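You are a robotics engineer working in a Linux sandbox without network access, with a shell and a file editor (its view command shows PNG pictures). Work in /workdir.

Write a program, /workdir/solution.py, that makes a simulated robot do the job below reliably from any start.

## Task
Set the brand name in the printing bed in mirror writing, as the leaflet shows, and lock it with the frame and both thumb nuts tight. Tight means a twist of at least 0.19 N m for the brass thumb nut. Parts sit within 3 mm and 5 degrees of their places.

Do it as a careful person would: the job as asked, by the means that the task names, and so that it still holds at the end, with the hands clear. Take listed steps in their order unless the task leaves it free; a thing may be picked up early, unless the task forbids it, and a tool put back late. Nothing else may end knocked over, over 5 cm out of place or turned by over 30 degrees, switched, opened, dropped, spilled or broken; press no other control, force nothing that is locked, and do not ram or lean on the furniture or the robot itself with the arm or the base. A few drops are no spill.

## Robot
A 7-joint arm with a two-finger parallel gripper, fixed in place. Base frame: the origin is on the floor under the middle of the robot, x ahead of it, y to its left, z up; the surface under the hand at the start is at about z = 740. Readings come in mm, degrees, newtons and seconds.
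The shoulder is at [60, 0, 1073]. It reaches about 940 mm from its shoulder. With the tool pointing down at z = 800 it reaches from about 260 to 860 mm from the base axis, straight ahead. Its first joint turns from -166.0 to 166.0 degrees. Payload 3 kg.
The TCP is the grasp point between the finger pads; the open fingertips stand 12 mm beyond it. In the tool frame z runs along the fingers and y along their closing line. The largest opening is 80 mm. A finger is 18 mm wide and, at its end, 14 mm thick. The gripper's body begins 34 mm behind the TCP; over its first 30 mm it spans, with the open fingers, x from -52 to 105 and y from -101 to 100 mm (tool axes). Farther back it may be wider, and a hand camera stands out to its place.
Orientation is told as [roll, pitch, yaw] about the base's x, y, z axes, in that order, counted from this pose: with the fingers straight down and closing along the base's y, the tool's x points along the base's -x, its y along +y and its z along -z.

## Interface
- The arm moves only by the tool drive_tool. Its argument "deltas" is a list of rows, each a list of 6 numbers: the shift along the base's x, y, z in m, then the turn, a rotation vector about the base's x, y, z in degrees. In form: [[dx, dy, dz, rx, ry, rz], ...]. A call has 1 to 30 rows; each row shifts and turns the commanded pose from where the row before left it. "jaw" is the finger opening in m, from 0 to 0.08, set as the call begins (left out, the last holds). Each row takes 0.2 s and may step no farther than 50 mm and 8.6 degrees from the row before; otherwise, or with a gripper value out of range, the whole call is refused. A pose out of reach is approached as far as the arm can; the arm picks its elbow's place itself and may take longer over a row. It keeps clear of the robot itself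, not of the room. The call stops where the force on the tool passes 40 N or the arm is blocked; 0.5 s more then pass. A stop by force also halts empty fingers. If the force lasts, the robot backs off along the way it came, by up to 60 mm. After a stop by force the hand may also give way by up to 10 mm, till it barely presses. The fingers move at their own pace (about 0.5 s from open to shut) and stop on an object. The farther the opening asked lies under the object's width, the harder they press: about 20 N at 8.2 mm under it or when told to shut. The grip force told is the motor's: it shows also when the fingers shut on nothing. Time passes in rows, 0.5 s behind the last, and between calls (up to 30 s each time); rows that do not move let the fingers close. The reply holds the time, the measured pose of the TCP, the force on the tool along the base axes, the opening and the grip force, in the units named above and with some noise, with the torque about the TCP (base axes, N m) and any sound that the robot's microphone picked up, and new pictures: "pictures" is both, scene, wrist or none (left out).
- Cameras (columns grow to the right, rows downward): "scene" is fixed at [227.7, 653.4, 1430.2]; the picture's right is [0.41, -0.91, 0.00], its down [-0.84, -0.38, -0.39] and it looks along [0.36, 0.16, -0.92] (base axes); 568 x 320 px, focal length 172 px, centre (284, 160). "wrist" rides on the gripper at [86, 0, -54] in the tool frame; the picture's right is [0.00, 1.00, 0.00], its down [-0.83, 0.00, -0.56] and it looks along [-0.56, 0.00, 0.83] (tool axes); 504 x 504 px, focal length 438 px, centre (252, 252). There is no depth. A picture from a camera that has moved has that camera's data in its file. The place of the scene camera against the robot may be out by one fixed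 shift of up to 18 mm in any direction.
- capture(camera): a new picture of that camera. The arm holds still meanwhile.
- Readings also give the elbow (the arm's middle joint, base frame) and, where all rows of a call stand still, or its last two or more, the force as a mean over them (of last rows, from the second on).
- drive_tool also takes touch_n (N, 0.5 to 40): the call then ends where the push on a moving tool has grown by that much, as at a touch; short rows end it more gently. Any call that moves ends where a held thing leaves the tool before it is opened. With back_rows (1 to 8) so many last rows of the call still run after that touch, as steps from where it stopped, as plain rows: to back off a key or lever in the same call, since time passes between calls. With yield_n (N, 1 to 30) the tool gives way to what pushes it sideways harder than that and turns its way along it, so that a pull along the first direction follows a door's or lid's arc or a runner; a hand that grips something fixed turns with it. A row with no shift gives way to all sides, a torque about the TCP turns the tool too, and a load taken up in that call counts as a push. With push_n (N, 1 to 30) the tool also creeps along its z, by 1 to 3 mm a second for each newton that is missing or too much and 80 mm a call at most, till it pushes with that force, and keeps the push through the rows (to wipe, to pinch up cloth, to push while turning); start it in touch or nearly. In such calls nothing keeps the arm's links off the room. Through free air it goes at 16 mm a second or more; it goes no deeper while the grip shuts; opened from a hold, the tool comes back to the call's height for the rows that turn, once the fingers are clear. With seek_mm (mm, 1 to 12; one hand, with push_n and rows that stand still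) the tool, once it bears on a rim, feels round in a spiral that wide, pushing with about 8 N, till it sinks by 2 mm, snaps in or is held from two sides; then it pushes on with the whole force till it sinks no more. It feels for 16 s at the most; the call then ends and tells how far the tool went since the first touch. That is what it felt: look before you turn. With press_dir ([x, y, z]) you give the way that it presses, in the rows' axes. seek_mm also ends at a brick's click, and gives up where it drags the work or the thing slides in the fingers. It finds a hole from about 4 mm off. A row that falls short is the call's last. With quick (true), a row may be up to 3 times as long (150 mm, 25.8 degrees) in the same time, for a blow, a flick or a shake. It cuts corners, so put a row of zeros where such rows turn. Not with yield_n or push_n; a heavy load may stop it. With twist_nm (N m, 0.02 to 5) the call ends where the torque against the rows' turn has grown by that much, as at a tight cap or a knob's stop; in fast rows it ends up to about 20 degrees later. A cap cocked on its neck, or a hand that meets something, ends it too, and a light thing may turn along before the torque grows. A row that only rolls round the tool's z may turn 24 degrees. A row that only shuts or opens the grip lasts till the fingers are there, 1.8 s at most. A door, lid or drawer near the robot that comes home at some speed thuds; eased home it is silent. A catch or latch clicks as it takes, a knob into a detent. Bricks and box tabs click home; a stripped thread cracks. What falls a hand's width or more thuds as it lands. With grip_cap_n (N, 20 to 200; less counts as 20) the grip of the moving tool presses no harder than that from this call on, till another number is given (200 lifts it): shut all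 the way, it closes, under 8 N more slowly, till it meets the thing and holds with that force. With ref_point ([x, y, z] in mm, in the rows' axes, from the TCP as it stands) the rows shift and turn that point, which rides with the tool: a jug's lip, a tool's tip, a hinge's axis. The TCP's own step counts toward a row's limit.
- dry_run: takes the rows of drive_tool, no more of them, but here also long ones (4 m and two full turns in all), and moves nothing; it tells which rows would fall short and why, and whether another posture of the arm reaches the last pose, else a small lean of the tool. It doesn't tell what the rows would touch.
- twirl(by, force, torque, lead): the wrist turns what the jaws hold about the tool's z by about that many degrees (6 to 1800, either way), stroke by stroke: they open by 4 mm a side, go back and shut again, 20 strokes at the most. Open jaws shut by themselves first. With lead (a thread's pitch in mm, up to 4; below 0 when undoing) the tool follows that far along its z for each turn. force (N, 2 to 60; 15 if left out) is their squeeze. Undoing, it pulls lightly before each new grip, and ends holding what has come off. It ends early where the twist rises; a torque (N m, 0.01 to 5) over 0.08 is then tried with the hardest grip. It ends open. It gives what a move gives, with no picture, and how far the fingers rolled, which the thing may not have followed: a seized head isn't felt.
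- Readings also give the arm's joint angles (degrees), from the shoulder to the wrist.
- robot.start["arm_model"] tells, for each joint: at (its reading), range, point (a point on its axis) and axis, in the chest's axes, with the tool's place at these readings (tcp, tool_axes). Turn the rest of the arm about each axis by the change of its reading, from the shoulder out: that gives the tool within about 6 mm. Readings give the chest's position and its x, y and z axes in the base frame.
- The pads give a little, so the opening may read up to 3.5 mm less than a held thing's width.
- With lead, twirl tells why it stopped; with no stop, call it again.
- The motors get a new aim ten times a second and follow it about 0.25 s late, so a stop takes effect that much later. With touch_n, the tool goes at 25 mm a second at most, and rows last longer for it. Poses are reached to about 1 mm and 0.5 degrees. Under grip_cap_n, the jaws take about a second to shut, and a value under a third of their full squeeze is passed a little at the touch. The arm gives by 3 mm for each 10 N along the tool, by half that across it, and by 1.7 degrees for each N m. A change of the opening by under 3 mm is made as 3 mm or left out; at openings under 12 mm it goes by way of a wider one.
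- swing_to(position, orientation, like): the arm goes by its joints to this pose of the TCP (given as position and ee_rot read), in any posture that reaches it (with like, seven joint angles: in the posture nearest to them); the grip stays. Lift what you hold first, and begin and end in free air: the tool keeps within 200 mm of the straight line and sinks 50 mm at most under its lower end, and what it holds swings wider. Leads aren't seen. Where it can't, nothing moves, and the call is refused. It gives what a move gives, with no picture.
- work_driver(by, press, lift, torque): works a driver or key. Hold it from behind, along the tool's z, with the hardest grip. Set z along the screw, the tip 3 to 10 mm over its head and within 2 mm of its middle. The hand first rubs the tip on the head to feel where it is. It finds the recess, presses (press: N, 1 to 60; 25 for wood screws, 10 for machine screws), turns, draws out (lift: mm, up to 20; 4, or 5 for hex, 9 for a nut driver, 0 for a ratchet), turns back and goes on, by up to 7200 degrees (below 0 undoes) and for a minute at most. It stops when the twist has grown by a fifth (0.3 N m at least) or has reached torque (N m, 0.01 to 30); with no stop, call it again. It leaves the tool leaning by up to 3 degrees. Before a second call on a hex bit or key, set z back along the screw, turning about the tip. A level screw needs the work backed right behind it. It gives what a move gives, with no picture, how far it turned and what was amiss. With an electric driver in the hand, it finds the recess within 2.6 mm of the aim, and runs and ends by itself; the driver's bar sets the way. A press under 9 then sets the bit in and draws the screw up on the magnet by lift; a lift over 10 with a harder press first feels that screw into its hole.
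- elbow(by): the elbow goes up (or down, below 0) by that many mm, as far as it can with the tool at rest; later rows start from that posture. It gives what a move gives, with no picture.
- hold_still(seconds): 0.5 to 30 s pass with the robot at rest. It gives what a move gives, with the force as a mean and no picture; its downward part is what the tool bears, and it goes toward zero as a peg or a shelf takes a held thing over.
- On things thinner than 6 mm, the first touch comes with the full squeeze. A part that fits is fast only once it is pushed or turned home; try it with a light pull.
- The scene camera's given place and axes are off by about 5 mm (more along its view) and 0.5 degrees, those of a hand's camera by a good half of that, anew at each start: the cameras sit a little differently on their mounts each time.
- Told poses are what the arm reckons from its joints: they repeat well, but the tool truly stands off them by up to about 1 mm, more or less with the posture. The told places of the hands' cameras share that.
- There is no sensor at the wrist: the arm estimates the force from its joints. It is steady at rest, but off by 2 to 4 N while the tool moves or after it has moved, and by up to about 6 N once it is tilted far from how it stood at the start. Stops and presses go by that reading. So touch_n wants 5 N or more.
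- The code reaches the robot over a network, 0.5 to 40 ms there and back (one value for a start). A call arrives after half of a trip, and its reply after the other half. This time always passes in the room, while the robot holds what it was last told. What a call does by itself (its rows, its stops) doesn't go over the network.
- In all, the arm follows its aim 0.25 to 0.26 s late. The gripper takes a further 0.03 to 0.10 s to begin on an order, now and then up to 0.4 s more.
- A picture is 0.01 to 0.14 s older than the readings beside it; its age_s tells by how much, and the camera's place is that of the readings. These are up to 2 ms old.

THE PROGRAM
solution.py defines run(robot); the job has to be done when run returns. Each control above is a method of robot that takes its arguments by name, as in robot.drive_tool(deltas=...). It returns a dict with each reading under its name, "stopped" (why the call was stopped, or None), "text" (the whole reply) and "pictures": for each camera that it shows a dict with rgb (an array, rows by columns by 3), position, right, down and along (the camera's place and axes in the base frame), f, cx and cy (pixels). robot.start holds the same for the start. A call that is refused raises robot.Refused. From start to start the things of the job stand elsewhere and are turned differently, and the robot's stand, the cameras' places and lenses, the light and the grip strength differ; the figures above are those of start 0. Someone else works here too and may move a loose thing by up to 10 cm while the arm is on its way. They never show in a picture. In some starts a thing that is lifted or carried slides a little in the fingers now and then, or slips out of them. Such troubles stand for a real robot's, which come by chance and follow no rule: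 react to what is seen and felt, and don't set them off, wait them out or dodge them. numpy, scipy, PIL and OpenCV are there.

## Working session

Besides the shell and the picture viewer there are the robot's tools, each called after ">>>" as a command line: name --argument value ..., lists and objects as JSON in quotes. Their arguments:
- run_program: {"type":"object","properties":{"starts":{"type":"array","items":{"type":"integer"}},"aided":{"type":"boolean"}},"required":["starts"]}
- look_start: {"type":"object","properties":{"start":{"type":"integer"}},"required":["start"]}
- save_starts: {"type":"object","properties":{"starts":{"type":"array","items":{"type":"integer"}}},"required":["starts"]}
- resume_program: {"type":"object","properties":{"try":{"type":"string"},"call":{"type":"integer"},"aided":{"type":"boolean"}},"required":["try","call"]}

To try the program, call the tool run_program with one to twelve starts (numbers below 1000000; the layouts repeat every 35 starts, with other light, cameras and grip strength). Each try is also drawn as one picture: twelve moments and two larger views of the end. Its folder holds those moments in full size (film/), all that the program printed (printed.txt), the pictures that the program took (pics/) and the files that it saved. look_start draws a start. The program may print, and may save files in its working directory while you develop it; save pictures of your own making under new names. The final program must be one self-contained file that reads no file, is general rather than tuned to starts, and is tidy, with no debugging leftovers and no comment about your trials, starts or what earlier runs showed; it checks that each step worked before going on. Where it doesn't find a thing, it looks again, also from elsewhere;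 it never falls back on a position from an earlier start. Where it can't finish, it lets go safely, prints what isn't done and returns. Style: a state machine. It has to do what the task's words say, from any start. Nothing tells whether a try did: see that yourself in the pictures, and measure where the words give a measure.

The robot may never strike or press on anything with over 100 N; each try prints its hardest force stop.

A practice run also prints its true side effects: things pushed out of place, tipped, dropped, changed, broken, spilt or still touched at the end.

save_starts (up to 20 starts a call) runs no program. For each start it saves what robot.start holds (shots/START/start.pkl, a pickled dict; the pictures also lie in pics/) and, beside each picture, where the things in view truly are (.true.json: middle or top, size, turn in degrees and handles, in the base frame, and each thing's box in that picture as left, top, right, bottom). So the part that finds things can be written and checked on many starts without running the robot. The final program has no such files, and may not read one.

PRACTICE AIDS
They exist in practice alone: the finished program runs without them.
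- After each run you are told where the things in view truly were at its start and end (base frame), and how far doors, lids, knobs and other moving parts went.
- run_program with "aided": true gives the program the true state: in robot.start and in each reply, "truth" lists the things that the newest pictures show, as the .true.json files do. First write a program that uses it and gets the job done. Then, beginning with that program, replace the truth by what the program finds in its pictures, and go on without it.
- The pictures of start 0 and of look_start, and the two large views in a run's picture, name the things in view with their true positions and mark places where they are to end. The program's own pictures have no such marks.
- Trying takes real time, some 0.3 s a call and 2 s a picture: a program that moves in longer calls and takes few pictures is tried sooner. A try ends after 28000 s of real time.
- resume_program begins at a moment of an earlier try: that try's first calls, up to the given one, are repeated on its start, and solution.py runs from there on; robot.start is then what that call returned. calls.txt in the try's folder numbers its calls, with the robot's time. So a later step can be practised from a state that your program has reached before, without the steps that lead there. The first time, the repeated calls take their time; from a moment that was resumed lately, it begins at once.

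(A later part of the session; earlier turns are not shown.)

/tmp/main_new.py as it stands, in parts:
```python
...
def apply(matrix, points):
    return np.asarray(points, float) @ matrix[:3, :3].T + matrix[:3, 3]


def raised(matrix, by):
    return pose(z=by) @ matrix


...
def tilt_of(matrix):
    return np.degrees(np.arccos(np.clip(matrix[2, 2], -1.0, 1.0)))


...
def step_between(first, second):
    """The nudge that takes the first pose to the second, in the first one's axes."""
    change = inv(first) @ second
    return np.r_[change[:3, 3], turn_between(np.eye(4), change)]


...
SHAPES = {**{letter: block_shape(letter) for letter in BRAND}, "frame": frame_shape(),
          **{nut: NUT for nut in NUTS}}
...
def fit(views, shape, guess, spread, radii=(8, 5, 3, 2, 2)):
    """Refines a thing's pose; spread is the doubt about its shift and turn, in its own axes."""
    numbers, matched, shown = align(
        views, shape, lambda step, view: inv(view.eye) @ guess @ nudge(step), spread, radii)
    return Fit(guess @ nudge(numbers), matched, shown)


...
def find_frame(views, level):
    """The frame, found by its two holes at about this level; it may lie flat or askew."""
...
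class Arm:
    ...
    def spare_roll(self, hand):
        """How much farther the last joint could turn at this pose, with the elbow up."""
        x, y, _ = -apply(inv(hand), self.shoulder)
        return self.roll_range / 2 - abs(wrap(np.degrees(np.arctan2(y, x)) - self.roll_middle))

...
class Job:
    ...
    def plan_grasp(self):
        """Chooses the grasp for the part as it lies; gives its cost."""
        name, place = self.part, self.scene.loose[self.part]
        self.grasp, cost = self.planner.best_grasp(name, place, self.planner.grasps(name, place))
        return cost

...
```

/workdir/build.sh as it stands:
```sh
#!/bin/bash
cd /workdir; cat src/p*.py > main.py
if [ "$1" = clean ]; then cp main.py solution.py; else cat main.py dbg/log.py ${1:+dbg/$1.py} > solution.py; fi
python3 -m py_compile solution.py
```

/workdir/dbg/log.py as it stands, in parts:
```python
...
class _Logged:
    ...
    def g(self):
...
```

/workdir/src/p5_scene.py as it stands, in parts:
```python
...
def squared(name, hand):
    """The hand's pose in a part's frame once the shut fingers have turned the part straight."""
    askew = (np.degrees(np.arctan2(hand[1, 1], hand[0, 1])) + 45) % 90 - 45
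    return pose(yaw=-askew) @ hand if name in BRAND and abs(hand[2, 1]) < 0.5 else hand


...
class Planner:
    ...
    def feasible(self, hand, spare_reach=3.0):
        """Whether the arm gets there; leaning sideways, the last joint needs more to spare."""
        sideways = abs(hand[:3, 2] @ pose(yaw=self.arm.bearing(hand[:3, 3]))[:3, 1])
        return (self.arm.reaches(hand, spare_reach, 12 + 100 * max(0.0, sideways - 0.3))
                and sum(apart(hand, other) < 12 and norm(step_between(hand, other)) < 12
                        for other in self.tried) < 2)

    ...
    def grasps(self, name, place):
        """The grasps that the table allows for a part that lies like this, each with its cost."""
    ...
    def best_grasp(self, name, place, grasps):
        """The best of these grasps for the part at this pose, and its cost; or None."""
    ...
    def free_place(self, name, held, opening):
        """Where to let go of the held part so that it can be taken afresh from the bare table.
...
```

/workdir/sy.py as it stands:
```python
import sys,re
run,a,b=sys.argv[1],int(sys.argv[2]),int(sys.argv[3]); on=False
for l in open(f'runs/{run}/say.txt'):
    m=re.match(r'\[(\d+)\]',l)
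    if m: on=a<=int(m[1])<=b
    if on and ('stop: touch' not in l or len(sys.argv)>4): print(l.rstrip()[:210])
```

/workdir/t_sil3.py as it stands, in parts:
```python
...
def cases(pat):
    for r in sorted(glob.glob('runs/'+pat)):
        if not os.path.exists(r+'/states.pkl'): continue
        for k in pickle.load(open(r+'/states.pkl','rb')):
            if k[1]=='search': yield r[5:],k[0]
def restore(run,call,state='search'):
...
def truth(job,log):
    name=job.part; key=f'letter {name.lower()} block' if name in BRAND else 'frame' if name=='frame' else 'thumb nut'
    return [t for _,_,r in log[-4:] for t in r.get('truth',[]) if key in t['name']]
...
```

```bash
cd /workdir && ./build.sh clean && cat > t_grasp.py <<'EOF'
from t_sil3 import *
import warnings; warnings.simplefilter('ignore')
for a in sys.argv[1:]:
    run,call=a.split(':'); job,V,log=restore(run,int(call),'pick'); sc=job.scene; n=job.part; job.planner.tried=[]
    t=time.time(); c=job.plan_grasp(); g=job.grasp; H=sc.loose[n]@g.hand
    print(a,n,'cost %.0f'%c,g[1:],'tilt %.0f'%tilt_of(H),np.round(apply(inv(sc.bed),H[:3,3]),1),np.round(inv(sc.bed)[:3,:3]@H[:3,1],2),'%.1fs'%(time.time()-t))
    held=inv(squared(n,g.hand)); del sc.loose[n]; job.arm.aim=raised(H,57); F=job.planner.free_place(n,held,g.opening)
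    print('   ',None if F is None else (np.round(apply(inv(sc.bed),F[0][:3,3])),'hand tilt %.0f rest %.0f'%(tilt_of(F[0]@inv(held)),tilt_of(F[1]))))
EOF
OMP_NUM_THREADS=1 python3 t_grasp.py 028_start18:125; grep -n -E 'PICK|at \(' runs/028_start31/say.txt | awk 'length>0' | cut -c1-230 | tail -n +1 | grep -v 'True) cost' | head -80
```

```text
028_start18:125 R cost 94 (32.0, 44.0, 0, False) tilt 14 [ 6.5  1.1 44.3] [0.   0.97 0.25] 3.2s
    (array([ -57., -123.,   11.]), 'hand tilt 0 rest 90')
10:[25]     at (-374.5 -65.7 -0.1 | 0.0 0.0 55.1) grasp (-0.0 -4.6 21.1 | 0.0 22.5 -90.0) (30.0, 42.0, 0, False) cost 26 TRUE ([-374.7, -65.3, 15.8], 55, 0)
11:[25] PICK M t=78
19:[38] PICK M t=113
30:[60] PICK A t=157
34:[68]   DROPPED A at (27.4 -3.2 54.9 | -0.1 0.1 -1.7)
39:[75]     at (34.6 -3.1 17.9 | -15.4 -0.9 -10.9) grasp (0.0 0.0 32.0 | 0.0 0.0 180.0) (36.0, 48.0, 0, False) cost 27 TRUE ([35.0, 0.5, 32.8], -11, 15)
40:[75] PICK A t=196
48:[88] PICK A t=235
58:[103] PICK R t=272
69:[118] PICK L t=313
73:[126]   DROPPED L at (37.6 9.7 55.3 | 0.3 0.4 -23.0)
78:[133]     at (44.1 4.7 54.0 | -110.4 87.9 -116.1) grasp (-2.6 0.0 26.5 | 0.0 60.0 180.0) (36.0, 48.0, 0, False) cost 29 TRUE ([60.5, 2.6, 53.9], -122, 90)
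79:[133] PICK L t=354
87:[146] PICK L t=410
97:[161] PICK I t=447
108:[180] PICK C t=487
119:[195] PICK O t=524
128:[217]     at (-314.4 -12.4 0.0 | 0.0 0.0 -175.7) grasp (0.0 0.0 17.0 | 0.0 0.0 -90.0) (21.0, 33.0, 0, False) cost 20 TRUE ([-313.9, -12.1, 15.9], -176, 0)
129:[217] PICK T t=568
136:[230] PICK T t=601
147:[255] PICK frame t=662
151:[263]   DROPPED frame at (-0.1 3.5 74.0 | 0.2 -0.1 -2.5)
168:[274] PICK frame t=722
173:[285] PICK frame t=763
196:[301] PICK frame t=815
211:[317] PICK A t=868
219:[330] PICK A t=909
231:[348] PICK L t=960
238:[361]     at (-41.6 -93.0 0.1 | 0.0 0.0 19.0) grasp (0.0 0.0 22.0 | 0.0 0.0 90.0) (20.0, 32.0, 0, False) cost 20 TRUE ([-41.4, -92.9, 15.9], 20, 0)
239:[361] PICK L t=1018
247:[374] PICK L t=1050
271:[406] PICK L t=1125
282:[428] PICK I t=1166
303:[460]     at (-45.1 -96.7 0.1 | 0.0 0.0 -179.6) grasp (0.0 0.0 17.0 | 0.0 0.0 -90.0) (12.6, 24.6, 0, False) cost 20 TRUE ([-45.2, -96.7, 16.0], 1, 0)
304:[460] PICK I t=1232
312:[473] PICK I t=1264
337:[508]     at (-45.1 -97.4 0.1 | 0.0 0.0 160.3) grasp (-1.6 0.0 32.9 | 0.0 -7.5 0.0) (36.0, 48.0, 0, False) cost 29 TRUE ([-44.6, -97.2, 16.0], -20, 0)
338:[508] PICK I t=1339
346:[521] PICK I t=1374
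364:[552]     at (-38.3 -1.9 31.4 | 27.6 -48.2 150.2) grasp (10.4 0.0 27.0 | 0.0 60.0 0.0) (36.0, 48.0, 0, False) cost 33 TRUE ([-17.1, -0.2, 29.0], 1, 19)
365:[552] PICK I t=1449
371:[562]     at (-37.7 0.4 33.2 | 14.1 49.9 12.1) grasp (-2.4 0.0 26.8 | 0.0 52.5 180.0) (36.0, 48.0, 0, False) cost 26 TRUE ([-17.8, 0.5, 29.0], 1, 18)
372:[562] PICK I t=1499
379:[578]     at (-105.6 -97.8 -0.0 | 0.0 0.0 20.1) TRUE ([-23.0, -0.6, 28.0], 0, 0)
383:[582] PICK I t=1574
391:[595] PICK I t=1611
402:[617] PICK C t=1656
413:[639] PICK frame t=1698
433:[655] PICK first nut t=1743
437:[663]   DROPPED first nut at (166.2 41.0 55.0 | 0.3 -0.1 85.3)
441:[670]     at (166.0 40.2 0.2 | 0.0 0.0 44.5) TRUE ([166.1, 40.8, 7.0], 52, 0)
445:[673] PICK first nut t=1793
470:[824] PICK second nut t=1986
474:[832]   DROPPED second nut at (-139.1 -6.5 54.8 | 0.0 0.4 77.6)
478:[839]     at (-170.9 -37.3 14.2 | 180.0 0.0 44.8) grasp (-2.6 0.7 -0.5 | 180.0 22.5 -15.0) (25.0, 37.0, 0, False) cost 101 TRUE ([-170.3, -37.1, 7.0], 36, 180)
479:[839] PICK second nut t=2026
487:[855]     at (-191.3 -63.0 12.7 | 90.0 -0.0 78.9) grasp (-2.9 10.7 10.6 | 0.0 67.5 105.0) (25.0, 37.0, 0, False) cost 54 TRUE ([-184.6, -63.6, 12.0], -103, 90) ([131.0, 0.2, 34.0], 98, 0)
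488:[855] PICK second nut t=2079
497:[869] PICK second nut t=2120
```

```bash
cd /workdir && python3 sy.py 028_start31 255 660 | cut -c1-220
```

```text
[255]     at (-17.7 144.2 13.7 | 0.6 0.1 176.3) grasp (16.0 -0.0 13.0 | 0.0 0.0 180.0) (56.0, 68.0, 4, True) cost 1 TRUE ([-17.8, 144.4, 15.9], 176, 0) ([-5.7, 135.2, 6.9], 9, 0)
[255] PICK frame t=662
[260]     held (15.8 0.0 -8.9 | 0.1 -0.5 179.9) change (0.2 0.1 0.1 | -0.1 0.5 -0.1) m0.88 s0.54
[260]     width 55.5 force 34.1 [-1.4, 2.1, -0.9]
[260] SET frame t=674
[263]   DROPPED frame at (-0.1 3.5 74.0 | 0.2 -0.1 -2.5)
[263]   !! Setback dropped on purpose
[263] RECOVER frame t=683
[266] INSPECT frame t=686
[268]     seated 2 M ok (0.4 -0.0 1.0 | 0.0 0.0 -0.1) m0.88
[268]     seated 2 A ok (0.6 0.3 0.8 | 0.0 0.0 -0.1) m0.78
[268]     seated 2 R ok (0.8 0.4 0.8 | 0.0 0.0 -0.2) m0.75
[268]     seated 2 L ok (1.0 0.7 0.9 | 0.0 0.0 0.1) m0.64
[268]     seated 2 I ok (1.0 0.4 0.5 | 0.0 0.0 -0.1) m0.72
[268]     seated 2 C ok (1.0 0.8 0.7 | 0.0 0.0 -0.2) m0.71
[268]     seated 2 O ok (1.0 0.4 0.4 | 0.0 0.0 0.2) m0.67
[268]     seated 2 T ok (0.6 0.0 0.1 | 0.0 0.0 0.0) m0.72
[268]     seated 2 frame NO (-0.5 2.2 -0.8 | 1.5 0.4 -1.3) m0.66
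[269]     seated 3 frame NO (-0.5 2.3 -0.8 | 1.0 0.3 -1.4) m0.69
[270]     seated 4 frame NO (-0.5 2.3 -0.9 | 1.4 0.3 -1.4) m0.68
[270] SEARCH frame t=704
[274]     at (-0.3 1.0 27.5 | -7.0 0.7 -1.2) grasp (-28.0 0.0 13.0 | 0.0 0.0 0.0) (56.0, 68.0, 4, True) cost 13 TRUE ([-0.1, 4.1, 36.9], -1, 26) ([-5.2, 136.3, 6.9], 9, 0)
[274] PICK frame t=722
[278]   !! Setback the part 'frame' wasn't gripped
[278] RECOVER frame t=737
[281] SEARCH frame t=743
[285]     at (-0.4 -1.1 30.4 | -17.2 0.2 0.1) grasp (-16.0 0.0 13.0 | 0.0 0.0 0.0) (56.0, 68.0, 4, True) cost 65 TRUE ([0.7, 1.9, 37.9], 0, 29) ([-5.2, 136.3, 6.9], 9, 0)
[285] PICK frame t=763
[290]     stop: stopped in row 4: the held thing left the tool; the commanded pose is now the measured one [384.6, 550.4, 826.2] [-3.0, -1.1, 0.6] 0.0
[290]   !! Setback the part 'frame' wasn't lifted
[290] RECOVER frame t=775
[293] INSPECT frame t=778
[295]     seated 2 M ok (0.4 -0.6 0.6 | 0.0 0.0 0.2) m0.57
[295]     seated 2 A NO (0.6 -0.7 0.6 | 0.0 0.0 0.1) m0.54
[295]     seated 2 R ok (0.7 -0.5 0.5 | 0.0 0.0 0.2) m0.59
[295]     seated 2 L NO (0.9 -0.8 0.4 | 0.0 0.0 -0.0) m0.46
[295]     seated 2 I ok (0.9 -0.7 0.2 | 0.0 0.0 -0.1) m0.57
[295]     seated 2 C ok (0.9 -0.7 0.2 | 0.0 0.0 -0.3) m0.56
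[295]     seated 2 O ok (0.5 -0.7 0.1 | 0.0 0.0 0.1) m0.55
[295]     seated 2 T ok (0.5 -0.4 -0.2 | 0.0 0.0 0.3) m0.68
[295]     seated 2 frame NO (-79.2 -0.4 -10.7 | 0.0 0.0 0.3) m0.68
[296]     seated 3 A NO (0.6 -0.8 0.7 | 0.0 0.0 0.0) m0.51
[296]     seated 3 L NO (1.0 -0.9 0.8 | 0.0 0.0 -0.0) m0.42
[296]     seated 3 frame NO (1.9 -0.9 -9.7 | 0.0 0.0 -0.0) m0.42
[297]     seated 4 A NO (0.6 -0.8 0.7 | 0.0 0.0 -0.1) m0.53
[297]     seated 4 L NO (0.9 -1.1 0.9 | 0.0 0.0 0.0) m0.49
[297]     seated 4 frame NO (1.8 -1.1 -9.6 | 0.0 0.0 0.0) m0.49
[297] SEARCH frame t=797
[301]     at (1.2 9.5 34.8 | -28.2 -0.0 0.7) grasp (-16.0 0.0 13.0 | 0.0 0.0 0.0) (56.0, 68.0, 4, True) cost 7 TRUE ([1.5, 11.3, 36.9], 1, 28) ([-4.9, 136.5, 6.9], 9, 0)
[301] PICK frame t=815
[306]     width 55.5 force 34.3 [-0.7, -0.8, -0.9]
[306] SHIFT frame t=828
[311]     to (158.2 -114.6 0.0 | 0.0 -0.0 -0.0) TRUE ([159.2, -115.2, 1.9], 0, 0) ([-4.9, 136.5, 6.9], 9, 0)
[311] INSPECT frame t=840
[313]     seated 2 M ok (0.4 -0.5 0.9 | 0.0 0.0 0.1) m0.94
[313]     seated 2 R ok (0.8 -0.5 0.8 | 0.0 0.0 -0.0) m0.88
[313]     seated 2 I ok (1.0 0.2 0.7 | 0.0 0.0 -0.2) m0.86
[313]     seated 2 C ok (0.9 -0.4 0.5 | 0.0 0.0 -0.3) m0.92
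[313]     seated 2 O ok (1.0 -0.4 0.8 | 0.0 0.0 0.0) m0.91
[313]     seated 2 T ok (-0.3 -0.5 0.2 | 0.0 0.0 0.0) m0.90
[313] SEARCH A t=849
[317]     silhouette 4 like 0.89 tilt 3
[317]     at (46.6 0.3 12.6 | 2.0 2.3 0.2) grasp (0.0 0.0 27.0 | 0.0 0.0 180.0) (36.0, 48.0, 0, True) cost 2 TRUE ([48.3, -0.6, 27.9], 0, 0)
[317] PICK A t=868
[322]     width 35.3 force 34.1 [0.7, 1.1, 0.3]
[322] SHIFT A t=886
[327]     to (-39.2 -91.3 0.0 | 0.0 0.0 0.0) TRUE ([-38.7, -90.5, 15.9], 1, 0)
[327] INSPECT A t=897
[329] LOCATE A t=906
[330]     at (-38.8 -89.6 0.0 | 0.0 0.0 0.6) grasp (0.0 0.0 27.0 | 0.0 0.0 180.0) (36.0, 48.0, 0, True) cost 1 TRUE ([-38.4, -90.0, 15.9], 1, 0)
[330] PICK A t=909
[335]     held (0.5 0.0 -26.5 | 0.2 0.7 -180.0) change (0.2 0.1 0.3 | -0.2 -0.8 0.0) m0.62 s1.00
[335]     width 35.3 force 34.0 [-1.8, -1.1, -0.1]
[335] SET A t=921
[336]     held (0.4 0.1 -26.5 | 0.1 0.7 -180.0) change (-0.1 0.0 0.0 | 0.1 -0.0 0.0) m0.53 s1.00
[336]     bed change (-0.6 0.2 0.0 | 0.0 0.0 0.1) m0.70 s0.34
[342] INSPECT A t=933
[344]     seated 2 A ok (0.2 -0.1 0.9 | 0.0 0.0 0.5) m0.93
[344] SEARCH L t=942
[348]     silhouette 4 like 0.78 tilt 1
[348]     at (0.0 -0.0 12.3 | -0.0 1.4 -1.0) grasp (-1.5 0.0 27.0 | 0.0 0.0 180.0) (36.0, 48.0, 0, True) cost 2 TRUE ([1.4, 0.1, 27.9], 1, 0)
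[348] PICK L t=960
[353]     width 35.3 force 33.7 [-2.8, 1.4, 0.4]
[353] SHIFT L t=994
[358]     to (-42.3 -93.8 0.0 | 0.0 0.0 20.0) TRUE ([-41.7, -92.9, 15.9], 20, 0)
[358] INSPECT L t=1006
[360] LOCATE L t=1015
[361]     at (-41.6 -93.0 0.1 | 0.0 0.0 19.0) grasp (0.0 0.0 22.0 | 0.0 0.0 90.0) (20.0, 32.0, 0, False) cost 20 TRUE ([-41.4, -92.9, 15.9], 20, 0)
[361] PICK L t=1018
[366]     width 19.5 force 33.7 [-3.6, 0.0, 1.0]
[366] SHIFT L t=1029
[371]     to (-41.9 -93.8 0.0 | 0.0 0.0 40.0) TRUE ([-42.1, -93.6, 15.9], 40, 0)
[371] INSPECT L t=1040
[373] LOCATE L t=1047
[374]     at (-43.0 -93.2 0.1 | 0.0 0.0 39.5) grasp (-1.5 0.0 27.0 | 0.0 0.0 180.0) (36.0, 48.0, 0, True) cost 1 TRUE ([-42.4, -93.7, 16.0], 40, 0)
[374] PICK L t=1050
[379]     held (-1.4 0.1 -27.2 | 0.2 0.5 179.9) change (0.5 0.1 0.2 | -0.2 -0.5 -0.1) m0.62 s1.00
[379]     width 35.3 force 34.0 [-3.7, 0.5, 0.4]
[379] SET L t=1064
[380]     held (-1.6 0.1 -27.1 | 0.2 0.6 179.9) change (-0.2 0.0 0.2 | 0.0 -0.1 -0.0) m0.60 s1.00
[380]     bed change (-0.6 -0.3 0.1 | 0.0 0.0 0.0) m0.71 s0.49
[388]     jiggle
[390]     jiggle
[392]     jiggle
[394]   !! Setback the part 'L' didn't go into its seat
[394] RECOVER L t=1090
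[396] SHIFT L t=1093
[401]     to (-62.2 -94.0 0.0 | 0.0 0.0 0.0) TRUE ([-58.0, -99.2, 16.0], 1, 0)
[401] INSPECT L t=1104
[403]     seated 2 I NO (0.0 -0.0 0.0 | 0.0 0.0 -0.0) m0.00
[404]     seated 3 I NO (0.0 -0.0 0.0 | 0.0 0.0 -0.0) m0.00
[405]     seated 4 I NO (0.0 -0.0 0.0 | 0.0 0.0 -0.0) m0.00
[405] LOCATE L t=1123
[406]     at (-57.7 -99.4 0.1 | 0.0 0.0 1.3) grasp (-1.5 0.0 27.0 | 0.0 0.0 180.0) (36.0, 48.0, 0, True) cost 2 TRUE ([-57.7, -99.4, 16.0], 1, 0)
[406] PICK L t=1125
[411]     held (-0.9 0.2 -26.7 | 0.1 -1.0 -179.8) change (0.8 0.2 -0.2 | -0.1 1.0 0.2) m0.56 s1.00
[411]     width 35.3 force 34.0 [-1.5, 1.2, -0.1]
[411] SET L t=1138
[412]     held (-0.6 0.1 -26.0 | 0.1 0.7 -180.0) change (-0.5 -0.0 0.7 | 0.0 -1.7 -0.2) m0.66 s1.00
[412]     bed change (0.4 -0.5 0.0 | 0.0 0.0 0.1) m0.73 s0.55
[425] INSPECT L t=1155
[427]     seated 2 L ok (0.8 -0.1 0.8 | 0.0 0.0 -0.3) m0.87
[427] LOCATE I t=1163
[428]     at (-79.0 -93.4 0.1 | 0.0 0.0 179.8) grasp (5.2 -0.0 27.0 | 0.0 0.0 -0.0) (36.0, 48.0, 0, True) cost 1 TRUE ([-78.6, -92.7, 16.0], 0, 0)
[428] PICK I t=1166
[433]     held (-4.8 0.1 -25.8 | 0.0 -0.6 0.2) change (0.1 0.1 0.5 | 0.0 -0.7 0.2) m0.72 s1.00
[433]     width 35.3 force 34.7 [-2.8, -0.2, 1.9]
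[433] SET I t=1178
[434]     held (-4.9 0.1 -25.9 | 0.1 -0.5 0.2) change (0.0 0.0 -0.1 | 0.0 0.1 0.0) m0.67 s1.00
[434]     bed change (-0.4 -0.3 0.1 | 0.0 0.0 -0.1) m0.69 s0.55
[444]     jiggle
[446]     jiggle
[448]     jiggle
[450]   !! Setback the part 'I' didn't go into its seat
[450] RECOVER I t=1206
[452] SHIFT I t=1208
[457]     to (-46.0 -97.7 0.0 | 0.0 0.0 180.0) TRUE ([-45.4, -96.5, 16.0], 1, 0)
[457] INSPECT I t=1220
[459] LOCATE I t=1229
[460]     at (-45.1 -96.7 0.1 | 0.0 0.0 -179.6) grasp (0.0 0.0 17.0 | 0.0 0.0 -90.0) (12.6, 24.6, 0, False) cost 20 TRUE ([-45.2, -96.7, 16.0], 1, 0)
[460] PICK I t=1232
[465]     width 12.7 force 34.3 [-2.9, 1.5, 1.6]
[465] SHIFT I t=1243
[470]     to (-45.9 -97.9 0.0 | 0.0 0.0 160.0) TRUE ([-46.7, -98.1, 16.0], -20, 0)
[470] INSPECT I t=1254
[472] LOCATE I t=1260
[473]     at (-46.5 -97.9 0.1 | 0.0 0.0 160.3) grasp (5.2 -0.0 27.0 | 0.0 0.0 -0.0) (36.0, 48.0, 0, True) cost 1 TRUE ([-46.5, -98.2, 16.0], -20, 0)
[473] PICK I t=1264
[478]     held (-5.0 0.1 -26.2 | 0.1 -0.5 0.1) change (-0.0 0.1 0.5 | 0.1 -0.5 0.1) m0.77 s1.00
[478]     width 35.3 force 34.2 [-1.6, -0.8, 0.9]
[478] SET I t=1276
[479]     held (-4.9 0.1 -26.3 | 0.1 -0.4 0.1) change (0.1 0.0 -0.1 | 0.0 0.1 0.1) m0.68 s1.00
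[479]     bed change (-0.2 -0.5 0.1 | 0.0 0.0 -0.0) m0.75 s0.55
[489]     jiggle
[491]     jiggle
[493]     jiggle
[495]   !! Setback the part 'I' didn't go into its seat
[495] RECOVER I t=1304
[497] SHIFT I t=1306
[502]     to (-45.8 -98.0 0.0 | 0.0 0.0 160.0) TRUE ([-44.4, -97.5, 16.0], -20, 0)
[502] INSPECT I t=1318
[504]     swing_to [346.5, 486.7, 994.4] [ 44.  10.  16. 116.  -2.  58.  15.] [ 59.  10.   0. 116.   2.  58.  12.]
[505]     seated 2 C NO (0.0 0.0 0.0 | 0.0 0.0 -0.0) m0.00
[506]     seated 3 C NO (0.0 0.0 0.0 | 0.0 0.0 -0.0) m0.00
[507]     seated 4 C NO (0.0 0.0 0.0 | 0.0 0.0 -0.0) m0.00
[507] LOCATE I t=1337
[508]     at (-45.1 -97.4 0.1 | 0.0 0.0 160.3) grasp (-1.6 0.0 32.9 | 0.0 -7.5 0.0) (36.0, 48.0, 0, False) cost 29 TRUE ([-44.6, -97.2, 16.0], -20, 0)
[508] PICK I t=1339
[513]     width 35.3 force 34.2 [-2.0, -0.9, 0.9]
[513] SHIFT I t=1351
[518]     to (-26.0 -137.6 0.0 | 0.0 0.0 180.0) TRUE ([-25.8, -137.6, 16.0], 1, 0)
[518] INSPECT I t=1362
[520] LOCATE I t=1371
[521]     at (-25.4 -136.9 0.1 | 0.0 0.0 -179.6) grasp (5.2 -0.0 27.0 | 0.0 0.0 -0.0) (36.0, 48.0, 0, True) cost 1 TRUE ([-25.2, -137.7, 16.0], 1, 0)
[521] PICK I t=1374
[526]     held (-4.9 0.1 -26.4 | -0.0 -0.8 -0.1) change (0.2 0.1 0.5 | -0.0 -0.6 -0.1) m0.74 s1.00
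[526]     width 35.6 force 33.8 [-2.3, -1.0, -0.8]
[526] SET I t=1386
[527]     held (-5.0 0.1 -26.4 | -0.0 -0.6 0.0) change (-0.0 0.0 -0.0 | 0.0 0.2 0.1) m0.72 s1.00
[527]     bed change (-0.1 -0.1 0.1 | 0.0 0.0 0.0) m0.63 s0.55
[537]     jiggle
[539]     jiggle
[544] INSPECT I t=1413
[546]     seated 2 I NO (2.6 -0.5 1.5 | 0.0 0.0 0.4) m0.61
[547]     seated 3 I NO (2.8 -0.5 2.1 | 0.0 0.0 0.2) m0.59
[548]     seated 4 I NO (2.7 -0.7 2.1 | 0.0 0.0 0.3) m0.58
[548] SEARCH I t=1431
[552]     silhouette 4 like 0.81 tilt 54
[552]     at (-38.3 -1.9 31.4 | 27.6 -48.2 150.2) grasp (10.4 0.0 27.0 | 0.0 60.0 0.0) (36.0, 48.0, 0, False) cost 33 TRUE ([-17.1, -0.2, 29.0], 1, 19)
[552] PICK I t=1449
[555]   !! Setback the hand met something over the part 'I'
[555] RECOVER I t=1476
[558] SEARCH I t=1480
[562]     silhouette 4 like 0.82 tilt 51
[562]     at (-37.7 0.4 33.2 | 14.1 49.9 12.1) grasp (-2.4 0.0 26.8 | 0.0 52.5 180.0) (36.0, 48.0, 0, False) cost 26 TRUE ([-17.8, 0.5, 29.0], 1, 18)
[562] PICK I t=1499
[567]     width 35.6 force 34.5 [-3.0, 1.2, 2.4]
[567] SHIFT I t=1515
[572]     to (-105.4 -97.3 0.0 | 0.0 0.0 20.0) TRUE ([-22.7, -0.2, 28.0], 0, 0)
[572] INSPECT I t=1528
[574] LOCATE I t=1537
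[578]     at (-105.6 -97.8 -0.0 | 0.0 0.0 20.1) TRUE ([-23.0, -0.6, 28.0], 0, 0)
[578] SEARCH I t=1556
[582]     silhouette 4 like 0.94 tilt 2
[582]     at (-22.8 -0.1 13.0 | -1.9 0.8 -180.0) grasp (-5.2 0.0 27.0 | 0.0 0.0 180.0) (36.0, 48.0, 0, True) cost 1 TRUE ([-23.0, -0.6, 28.0], 0, 0)
[582] PICK I t=1574
[587]     width 35.3 force 33.6 [-2.2, 1.0, 0.1]
[587] SHIFT I t=1588
[592]     to (-45.6 -97.6 0.0 | 0.0 0.0 -160.0) TRUE ([-45.6, -97.3, 16.0], 21, 0)
[592] INSPECT I t=1600
[594] LOCATE I t=1608
[595]     at (-46.3 -97.4 0.2 | 0.0 0.0 -159.9) grasp (-5.2 0.0 27.0 | 0.0 0.0 180.0) (36.0, 48.0, 0, True) cost 1 TRUE ([-46.0, -97.0, 16.0], 21, 0)
[595] PICK I t=1611
[600]     held (-4.9 0.0 -26.7 | 0.1 0.5 180.0) change (0.1 0.1 0.2 | -0.1 -0.5 -0.0) m0.73 s1.00
[600]     width 35.3 force 34.0 [-1.9, -0.5, -0.1]
[600] SET I t=1624
[601]     held (-4.9 0.1 -26.7 | 0.0 0.5 180.0) change (-0.0 0.1 0.0 | 0.1 -0.0 0.0) m0.68 s1.00
[601]     bed change (-0.4 -0.1 0.1 | 0.0 0.0 -0.0) m0.71 s0.55
[614] INSPECT I t=1645
[616]     seated 2 I ok (0.8 -0.5 0.6 | 0.0 0.0 0.3) m0.86
[616] LOCATE C t=1653
[617]     at (-115.0 -100.4 0.1 | 0.0 0.0 18.9) grasp (-0.6 0.0 27.0 | 0.0 0.0 180.0) (36.0, 48.0, 0, True) cost 1 TRUE ([-114.6, -100.1, 16.0], 19, 0)
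[617] PICK C t=1656
[622]     held (0.1 0.1 -27.1 | -0.1 0.6 179.9) change (0.6 0.1 -0.0 | 0.1 -0.7 -0.1) m0.66 s1.00
[622]     width 35.3 force 34.6 [-2.2, 0.0, -0.8]
[622] SET C t=1669
[623]     held (-0.0 0.1 -27.0 | -0.0 0.6 179.9) change (-0.1 0.0 0.1 | -0.0 0.0 0.0) m0.65 s1.00
[623]     bed change (-0.4 -0.0 0.1 | 0.0 0.0 -0.1) m0.71 s0.49
[636] INSPECT C t=1686
[638]     seated 2 C ok (0.9 0.1 0.6 | 0.0 0.0 0.3) m0.90
[638] LOCATE frame t=1694
[639]     at (156.8 -115.4 0.2 | 0.0 0.0 -0.7) grasp (-16.0 0.0 13.0 | 0.0 0.0 0.0) (56.0, 68.0, 4, True) cost 3 TRUE ([158.1, -115.1, 2.0], -1, 0)
[639] PICK frame t=1698
[644]     held (16.0 0.1 -11.9 | -0.2 0.3 0.2) change (0.3 0.1 0.2 | -0.2 0.2 0.2) m0.87 s0.54
[644]     width 55.2 force 34.1 [-3.0, -0.6, 2.4]
[644] SET frame t=1712
[645]     held (16.4 0.1 -12.1 | -0.3 0.5 0.2) change (0.5 0.0 -0.1 | -0.1 0.2 -0.1) m0.94 s0.54
[651] INSPECT frame t=1729
[653]     swing_to [347.1, 485.7, 993.5] [ 27.  12.  33. 117.  -6.  58.  18.] [ 59.  10.   0. 117.   2.  58.  12.]
[654]     seated 2 M ok (0.6 -0.2 0.4 | 0.0 0.0 0.1) m0.94
[654]     seated 2 R ok (1.0 -0.1 0.4 | 0.0 0.0 0.1) m0.94
[654]     seated 2 O ok (-1.0 -0.3 0.4 | 0.0 0.0 0.2) m0.93
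[654]     seated 2 T ok (-0.8 0.1 0.2 | 0.0 0.0 0.0) m0.89
[654]     seated 2 A ok (0.8 0.2 0.4 | 0.0 0.0 0.1) m0.92
[654]     seated 2 L ok (1.2 -0.1 0.4 | 0.0 0.0 -0.1) m0.87
[654]     seated 2 I ok (1.3 0.4 0.3 | 0.0 0.0 -0.1) m0.92
[654]     seated 2 C ok (1.0 0.2 0.3 | 0.0 0.0 0.2) m0.90
[654]     seated 2 frame ok (0.5 0.2 -0.7 | -0.8 0.1 0.3) m0.96
[654] LOCATE first nut t=1739
[655]     at (267.6 153.9 0.2 | 0.0 0.0 44.5) grasp (0.0 0.0 14.0 | 0.0 0.0 40.0) (25.0, 37.0, 0, True) cost 0 TRUE ([268.2, 153.8, 7.0], 12, 0)
[655] PICK first nut t=1743
[660]     held (0.6 0.1 -13.5 | 0.2 -0.2 -40.0) change (0.2 0.1 0.2 | 0.0 -0.3 -0.0) m0.88 s1.00
[660]     width 23.6 force 34.1 [-4.3, -0.4, 0.0]
[660] SET first nut t=1754
```

```bash
cd /workdir && cat v/sil_a.txt | cut -c1-170
```

```text
027_start0:89 L                                           | like 0.93 tilt  50 err   1.5 dtilt   -0              | [ 105 -112   25] t50 2s
027_start0:104 L                                           | None                                                 | [ 105 -112   25] t50 12s
027_start0:115 L                                           | None                                                 | [ 105 -112   25] t50 12s
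027_start0:126 L                                           | None                                                 | [ 105 -112   25] t50 11s
027_start0:137 L                                           | None                                                 | [ 105 -112   25] t50 11s
027_start0:148 L                                           | None                                                 | [ 105 -112   25] t50 14s
027_start0:158 L                                           | None                                                 | [ 105 -112   25] t50 15s
027_start0:172 L                                           | like 0.89 tilt  53 err   2.0 dtilt    3              | [ 105 -112   25] t50 2s
```

```bash
cd /workdir && ps aux | grep t_sil3 | head -3; wc -l v/sil_a.txt; cat > /tmp/a.py <<'EOF'
import sys; sys.path.insert(0,'/workdir')
from t_sil3 import *
import warnings; warnings.simplefilter('ignore')
def p(M): return np.round(np.r_[M[:3,3],Rotation.from_matrix(M[:3,:3]).as_euler('xyz',degrees=True)],1)
for run,call in [c for c in cases('02[2-8]_*')]:
    try: job,V,log=restore(run,call)
    except Exception: continue
    if job.part!='frame' or not V: continue
    sc=job.scene; T=[t for t in truth(job,log) if 'rest' not in t['name']]
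    print(run,call,[(np.round(apply(inv(sc.bed),t['centre']),1).tolist(),t['tilt']) for t in T[-1:]])
    f=fit(V,SHAPES['frame'],sc.loose['frame'],(3,3,3,3,1,1)); print('   prev',p(inv(sc.bed)@f.pose),'%.2f %.2f'%f[1:])
    for h in (15,45):
        f=find_frame(V,sc.table+h)
        if f: print('   h',h,p(inv(sc.bed)@f.pose),'%.2f %.2f'%f[1:])
job,V,log=restore('028_start31',361,'pick'); pl=job.planner; sc=job.scene; P=sc.loose['L']
pl.tried=pl.tried
for g,c in pl.grasps('L',P):
    if g.sets:
        H=P@g.hand; print(c,pl.feasible(H),job.arm.spare_roll(H),pl.best_grasp('L',P,[(g,c)])[1],[round(norm(step_between(H,o))) for o in pl.tried])
EOF
OMP_NUM_THREADS=1 python3 /tmp/a.py
```

```text
< truncated: earlier output is in /tmp/bash_jobs.1000/10378029b890/stdout >
7)]
   prev [-2.680e+01  1.656e+02  9.100e+00  1.780e+01 -1.000e-01 -1.756e+02] 0.93 1.00
   h 15 [-2.680e+01  1.656e+02  9.100e+00  1.780e+01 -1.000e-01 -1.756e+02] 0.93 1.00
   h 45 [ -30.8  160.3   18.8   19.7    1.8 -176.9] 0.54 1.00
023_start25 184 [([196.2, 103.2, 11.7], 4)]
   prev [195.5 102.8   9.3   1.2  -3.6 174.7] 0.98 1.00
   h 15 [195.5 102.8   9.3   1.1  -3.6 174.7] 0.98 1.00
   h 45 [191.5  91.2  38.6  10.7  -2.8 174.4] 0.56 1.00
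023_start26 189 [([-216.4, 163.6, 11.7], 4)]
   prev [-216.5  163.4    9.3   -0.6    3.6  173.1] 0.81 1.00
   h 15 [-216.5  163.4    9.3   -0.6    3.6  173.1] 0.81 1.00
   h 45 [-218.1  144.    36.7    7.5   -2.   177.6] 0.39 1.00
023_start27 216 [([-146.8, 132.4, 14.8], 5)]
   prev [-146.7  132.1   12.3    1.8    4.8 -170.3] 0.89 1.00
   h 15 [-146.4  132.7   11.5    1.6    4.2 -170. ] 0.91 1.00
   h 45 [-124.2   61.8   47.3  -36.6   -1.6 -140.1] 0.28 1.00
023_start27 239 [([-44.2, -58.2, 13.8], 26)]
   prev [-25.1 -21.4   0.2  15.8  -0.5 179.5] 0.39 1.00
   h 15 [-44.  -56.5  12.2 -25.8   0.  180. ] 0.97 1.00
   h 45 [ -43.4  -54.7   23.4  -28.9    4.4 -179.1] 0.51 1.00
023_start27 264 [([-39.0, -139.2, 1.8], 0)]
   prev [ -38.6 -139.7    0.2    1.4    0.   178.6] 1.00 1.00
   h 15 [ -38.6 -139.7    0.2   -1.5   -0.    -1.4] 1.00 1.00
   h 45 [ -38.  -142.8   13.7   14.2   -4.4 -179.7] 0.49 1.00
023_start3 181 [([-55.4, 128.0, 13.5], 3)]
   prev [ -56.5  128.5   11.3    1.    -2.8 -178.5] 0.99 1.00
   h 15 [ -56.5  128.5   11.3    1.1   -2.8 -178.5] 0.99 1.00
   h 45 [ -56.6  119.2   40.1    4.9    1.6 -179.9] 0.44 1.00
023_start30 165 [([161.7, 86.4, 10.7], 17)]
   prev [ 1.630e+02  8.760e+01  8.200e+00 -1.750e+01  1.000e-01  1.793e+02] 0.86 1.00
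   h 15 [ 1.630e+02  8.760e+01  8.200e+00 -1.750e+01  1.000e-01  1.793e+02] 0.86 1.00
   h 45 [163.4  86.1  23.4 -24.6  -5.6 179.7] 0.45 1.00
023_start33 187 [([-88.7, 161.2, 9.9], 17)]
   prev [ -89.1  160.8    9.    17.    -0.  -179.6] 0.89 1.00
   h 15 [ -89.1  160.8    8.9   16.9   -0.  -179.6] 0.89 1.00
   h 45 [ -89.3  163.5   23.1  -15.1    0.3 -179.7] 0.51 1.00
023_start7 183 [([171.1, 105.0, 15.5], 5)]
   prev [170.1 105.4  13.7  -0.    5.4  -3.2] 0.97 1.00
   h 15 [170.1 105.4  13.7  -0.    5.4  -3.2] 0.97 1.00
   h 45 [170.3 105.1  15.3   2.2  -4.6 176.6] 0.84 1.00
023_start8 199 [([29.9, 97.5, 16.3], 0)]
   prev [  31.2   97.5   14.5   -0.     0.  -177.2] 0.99 1.00
   h 15 [  31.2   97.5   14.5    0.     0.  -177.2] 0.99 1.00
   h 45 [  31.5   97.5   24.3  -20.4   -0.  -177.2] 0.52 1.00
023_start9 192 [([133.0, 135.0, 10.3], 17)]
   prev [ 1.330e+02  1.345e+02  8.000e+00 -1.760e+01 -1.000e-01  4.700e+00] 0.89 1.00
   h 15 [ 1.330e+02  1.345e+02  8.000e+00 -1.750e+01 -1.000e-01  4.700e+00] 0.89 1.00
   h 45 [ 131.3  127.3   27.5   24.8   -1.8 -175.7] 0.49 1.00
026_start1 179 [([22.4, 94.2, 15.7], 0)]
   prev [21.5 93.8 13.4  0.3 -0.   0.2] 1.00 1.00
   h 15 [  21.5   93.8   13.4   -0.2    0.  -179.8] 1.00 1.00
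   h 45 [  21.4   93.3   25.   -24.5   -0.  -179.8] 0.55 1.00
026_start10 220 [([5.4, 101.4, 15.9], 0)]
   prev [   5.4  101.7   14.1    0.     0.  -179.6] 0.99 1.00
   h 15 [ 5.400e+00  1.017e+02  1.410e+01  1.000e-01  0.000e+00 -1.796e+02] 0.99 1.00
   h 45 [   5.5  101.6   23.5  -20.2   -0.  -179.6] 0.55 1.00
026_start11 178 [([-18.0, 105.6, 15.5], 0)]
   prev [-1.840e+01  1.058e+02  1.320e+01  4.000e-01 -1.000e-01 -1.743e+02] 1.00 1.00
   h 15 [-1.840e+01  1.058e+02  1.320e+01  3.000e-01 -1.000e-01 -1.743e+02] 1.00 1.00
   h 45 [ -18.3  105.2   25.9  -25.4   -0.2 -174.4] 0.56 1.00
026_start12 233 [([-33.1, 147.7, 14.0], 3)]
   prev [-3.260e+01  1.473e+02  1.200e+01  1.000e-01  2.700e+00 -1.700e+00] 0.98 1.00
   h 15 [-3.260e+01  1.473e+02  1.200e+01 -1.000e-01 -2.700e+00  1.783e+02] 0.98 1.00
   h 45 [-29.8 146.7  24.5 -24.9  -1.7 178.4] 0.48 1.00
026_start13 209 [([-76.5, 134.7, 13.6], 3)]
   prev [-77.1 135.8  11.1   0.2   3.   14.1] 0.99 1.00
   h 15 [-7.700e+01  1.358e+02  1.110e+01 -1.000e-01 -3.000e+00 -1.659e+02]
Still running in the background as job /tmp/bash_jobs.1000/10378029b890 (pid 9178).
```

```bash
cd /workdir && head -5 /tmp/bash_jobs.1000/10378029b890/stdout | cut -c1-200; tail -n 30 /tmp/bash_jobs.1000/10378029b890/stdout; ps aux --sort=-%cpu | head -8 | cut -c1-200
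```

```text
agent     9073  0.0  0.0   7696  3268 ?        S    03:51   0:00 timeout 3000 python3 t_sil3.py 02[78]_*
15 v/sil_a.txt
022_start19 214 [([-27.0, 166.6, 10.7], 17)]
   prev [-34.1   9.3   0.9  -0.2   1.1 175.9] 0.31 1.00
   h 15 [-34.1  45.3  14.9 -33.7   0.3  -0.1] 0.82 1.00
   h 45 [-21.   41.2  30.4 -29.1   1.6   0.5] 0.55 1.00
028_start23 308 [([7.5, -67.4, 1.3], 0)]
   prev [  6.4 -32.8   4.1  -8.5   0.3  -0.3] 0.30 1.00
   h 15 [  8.  -67.5  -0.1   1.6   0.1   0.3] 0.98 1.00
   h 45 [ 11.8 -55.4  27.7  13.7   8.1  -4.1] 0.36 1.00
028_start24 264 [([-6.0, 127.9, 15.3], 0)]
   prev [-8.100e+00  1.278e+02  1.370e+01 -7.000e-01 -1.000e-01  1.707e+02] 0.99 1.00
   h 15 [-8.100e+00  1.278e+02  1.370e+01 -6.000e-01 -1.000e-01  1.707e+02] 0.99 1.00
   h 45 [-5.900e+00  1.248e+02  3.060e+01  3.590e+01 -1.000e-01 -9.300e+00] 0.56 1.00
028_start24 279 [([1.9, 97.9, 10.3], 177)]
   prev [ -0.6  30.2  -1.1   1.3  -2.7 177.8] 0.28 1.00
   h 15 [ 4.000e-01  9.820e+01  8.400e+00 -1.000e-01  3.400e+00 -1.725e+02] 0.93 1.00
   h 45 [   1.    94.    23.    12.6   -1.5 -170.4] 0.40 1.00
028_start25 263 [([196.7, 103.3, 11.8], 4)]
   prev [196.2 103.    9.4   0.5  -3.6 174.7] 0.98 1.00
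   h 15 [196.2 103.    9.4   0.5  -3.6 174.7] 0.98 1.00
   h 45 [1.965e+02 1.018e+02 1.710e+01 8.100e+00 1.000e-01 1.742e+02] 0.62 1.00
028_start28 275 [([63.3, 137.2, 15.6], 0)]
   prev [  63.4  136.9   14.     1.3   -0.  -164. ] 0.98 1.00
   h 15 [  63.4  136.9   14.     1.3   -0.  -164. ] 0.98 1.00
   h 45 [ 63.6 135.7  22.   -8.4  -3.4  15.5] 0.65 1.00
028_start28 290 [([7.4, 40.3, 33.6], 32)]
   prev [  4.   25.3  -1.4  -1.4   0.4 -21.8] 0.37 1.00
   h 15 [  7.5  38.5  30.7  31.1   1.9 166.4] 0.72 1.00
   h 45 [  7.3  38.8  31.9  32.5   2.6 166.6] 0.88 1.00
028_start29 271 [([4.0, 126.4, 15.7], 0)]
   prev [ 3.400e+00  1.258e+02  1.370e+01  1.000e-01 -0.000e+00  2.300e+00] 0.99 1.00
   h 15 [ 3.400e+00  1.258e+02  1.370e+01 -1.000e-01  0.000e+00 -1.777e+02]USER       PID %CPU %MEM    VSZ   RSS TTY      STAT START   TIME COMMAND
root         1  0.4  0.3  67040 14784 ?        S<Ll Dec26   2:39 /process_api --firecracker-init --addr 0.0.0.0:2024 --max-ws-buffer-size 32768 --block-local-connections --log-vsock-port 5002 --contro
root      8876  0.3  0.0      0     0 ?        I    03:39   0:06 [kdamond.0]
```

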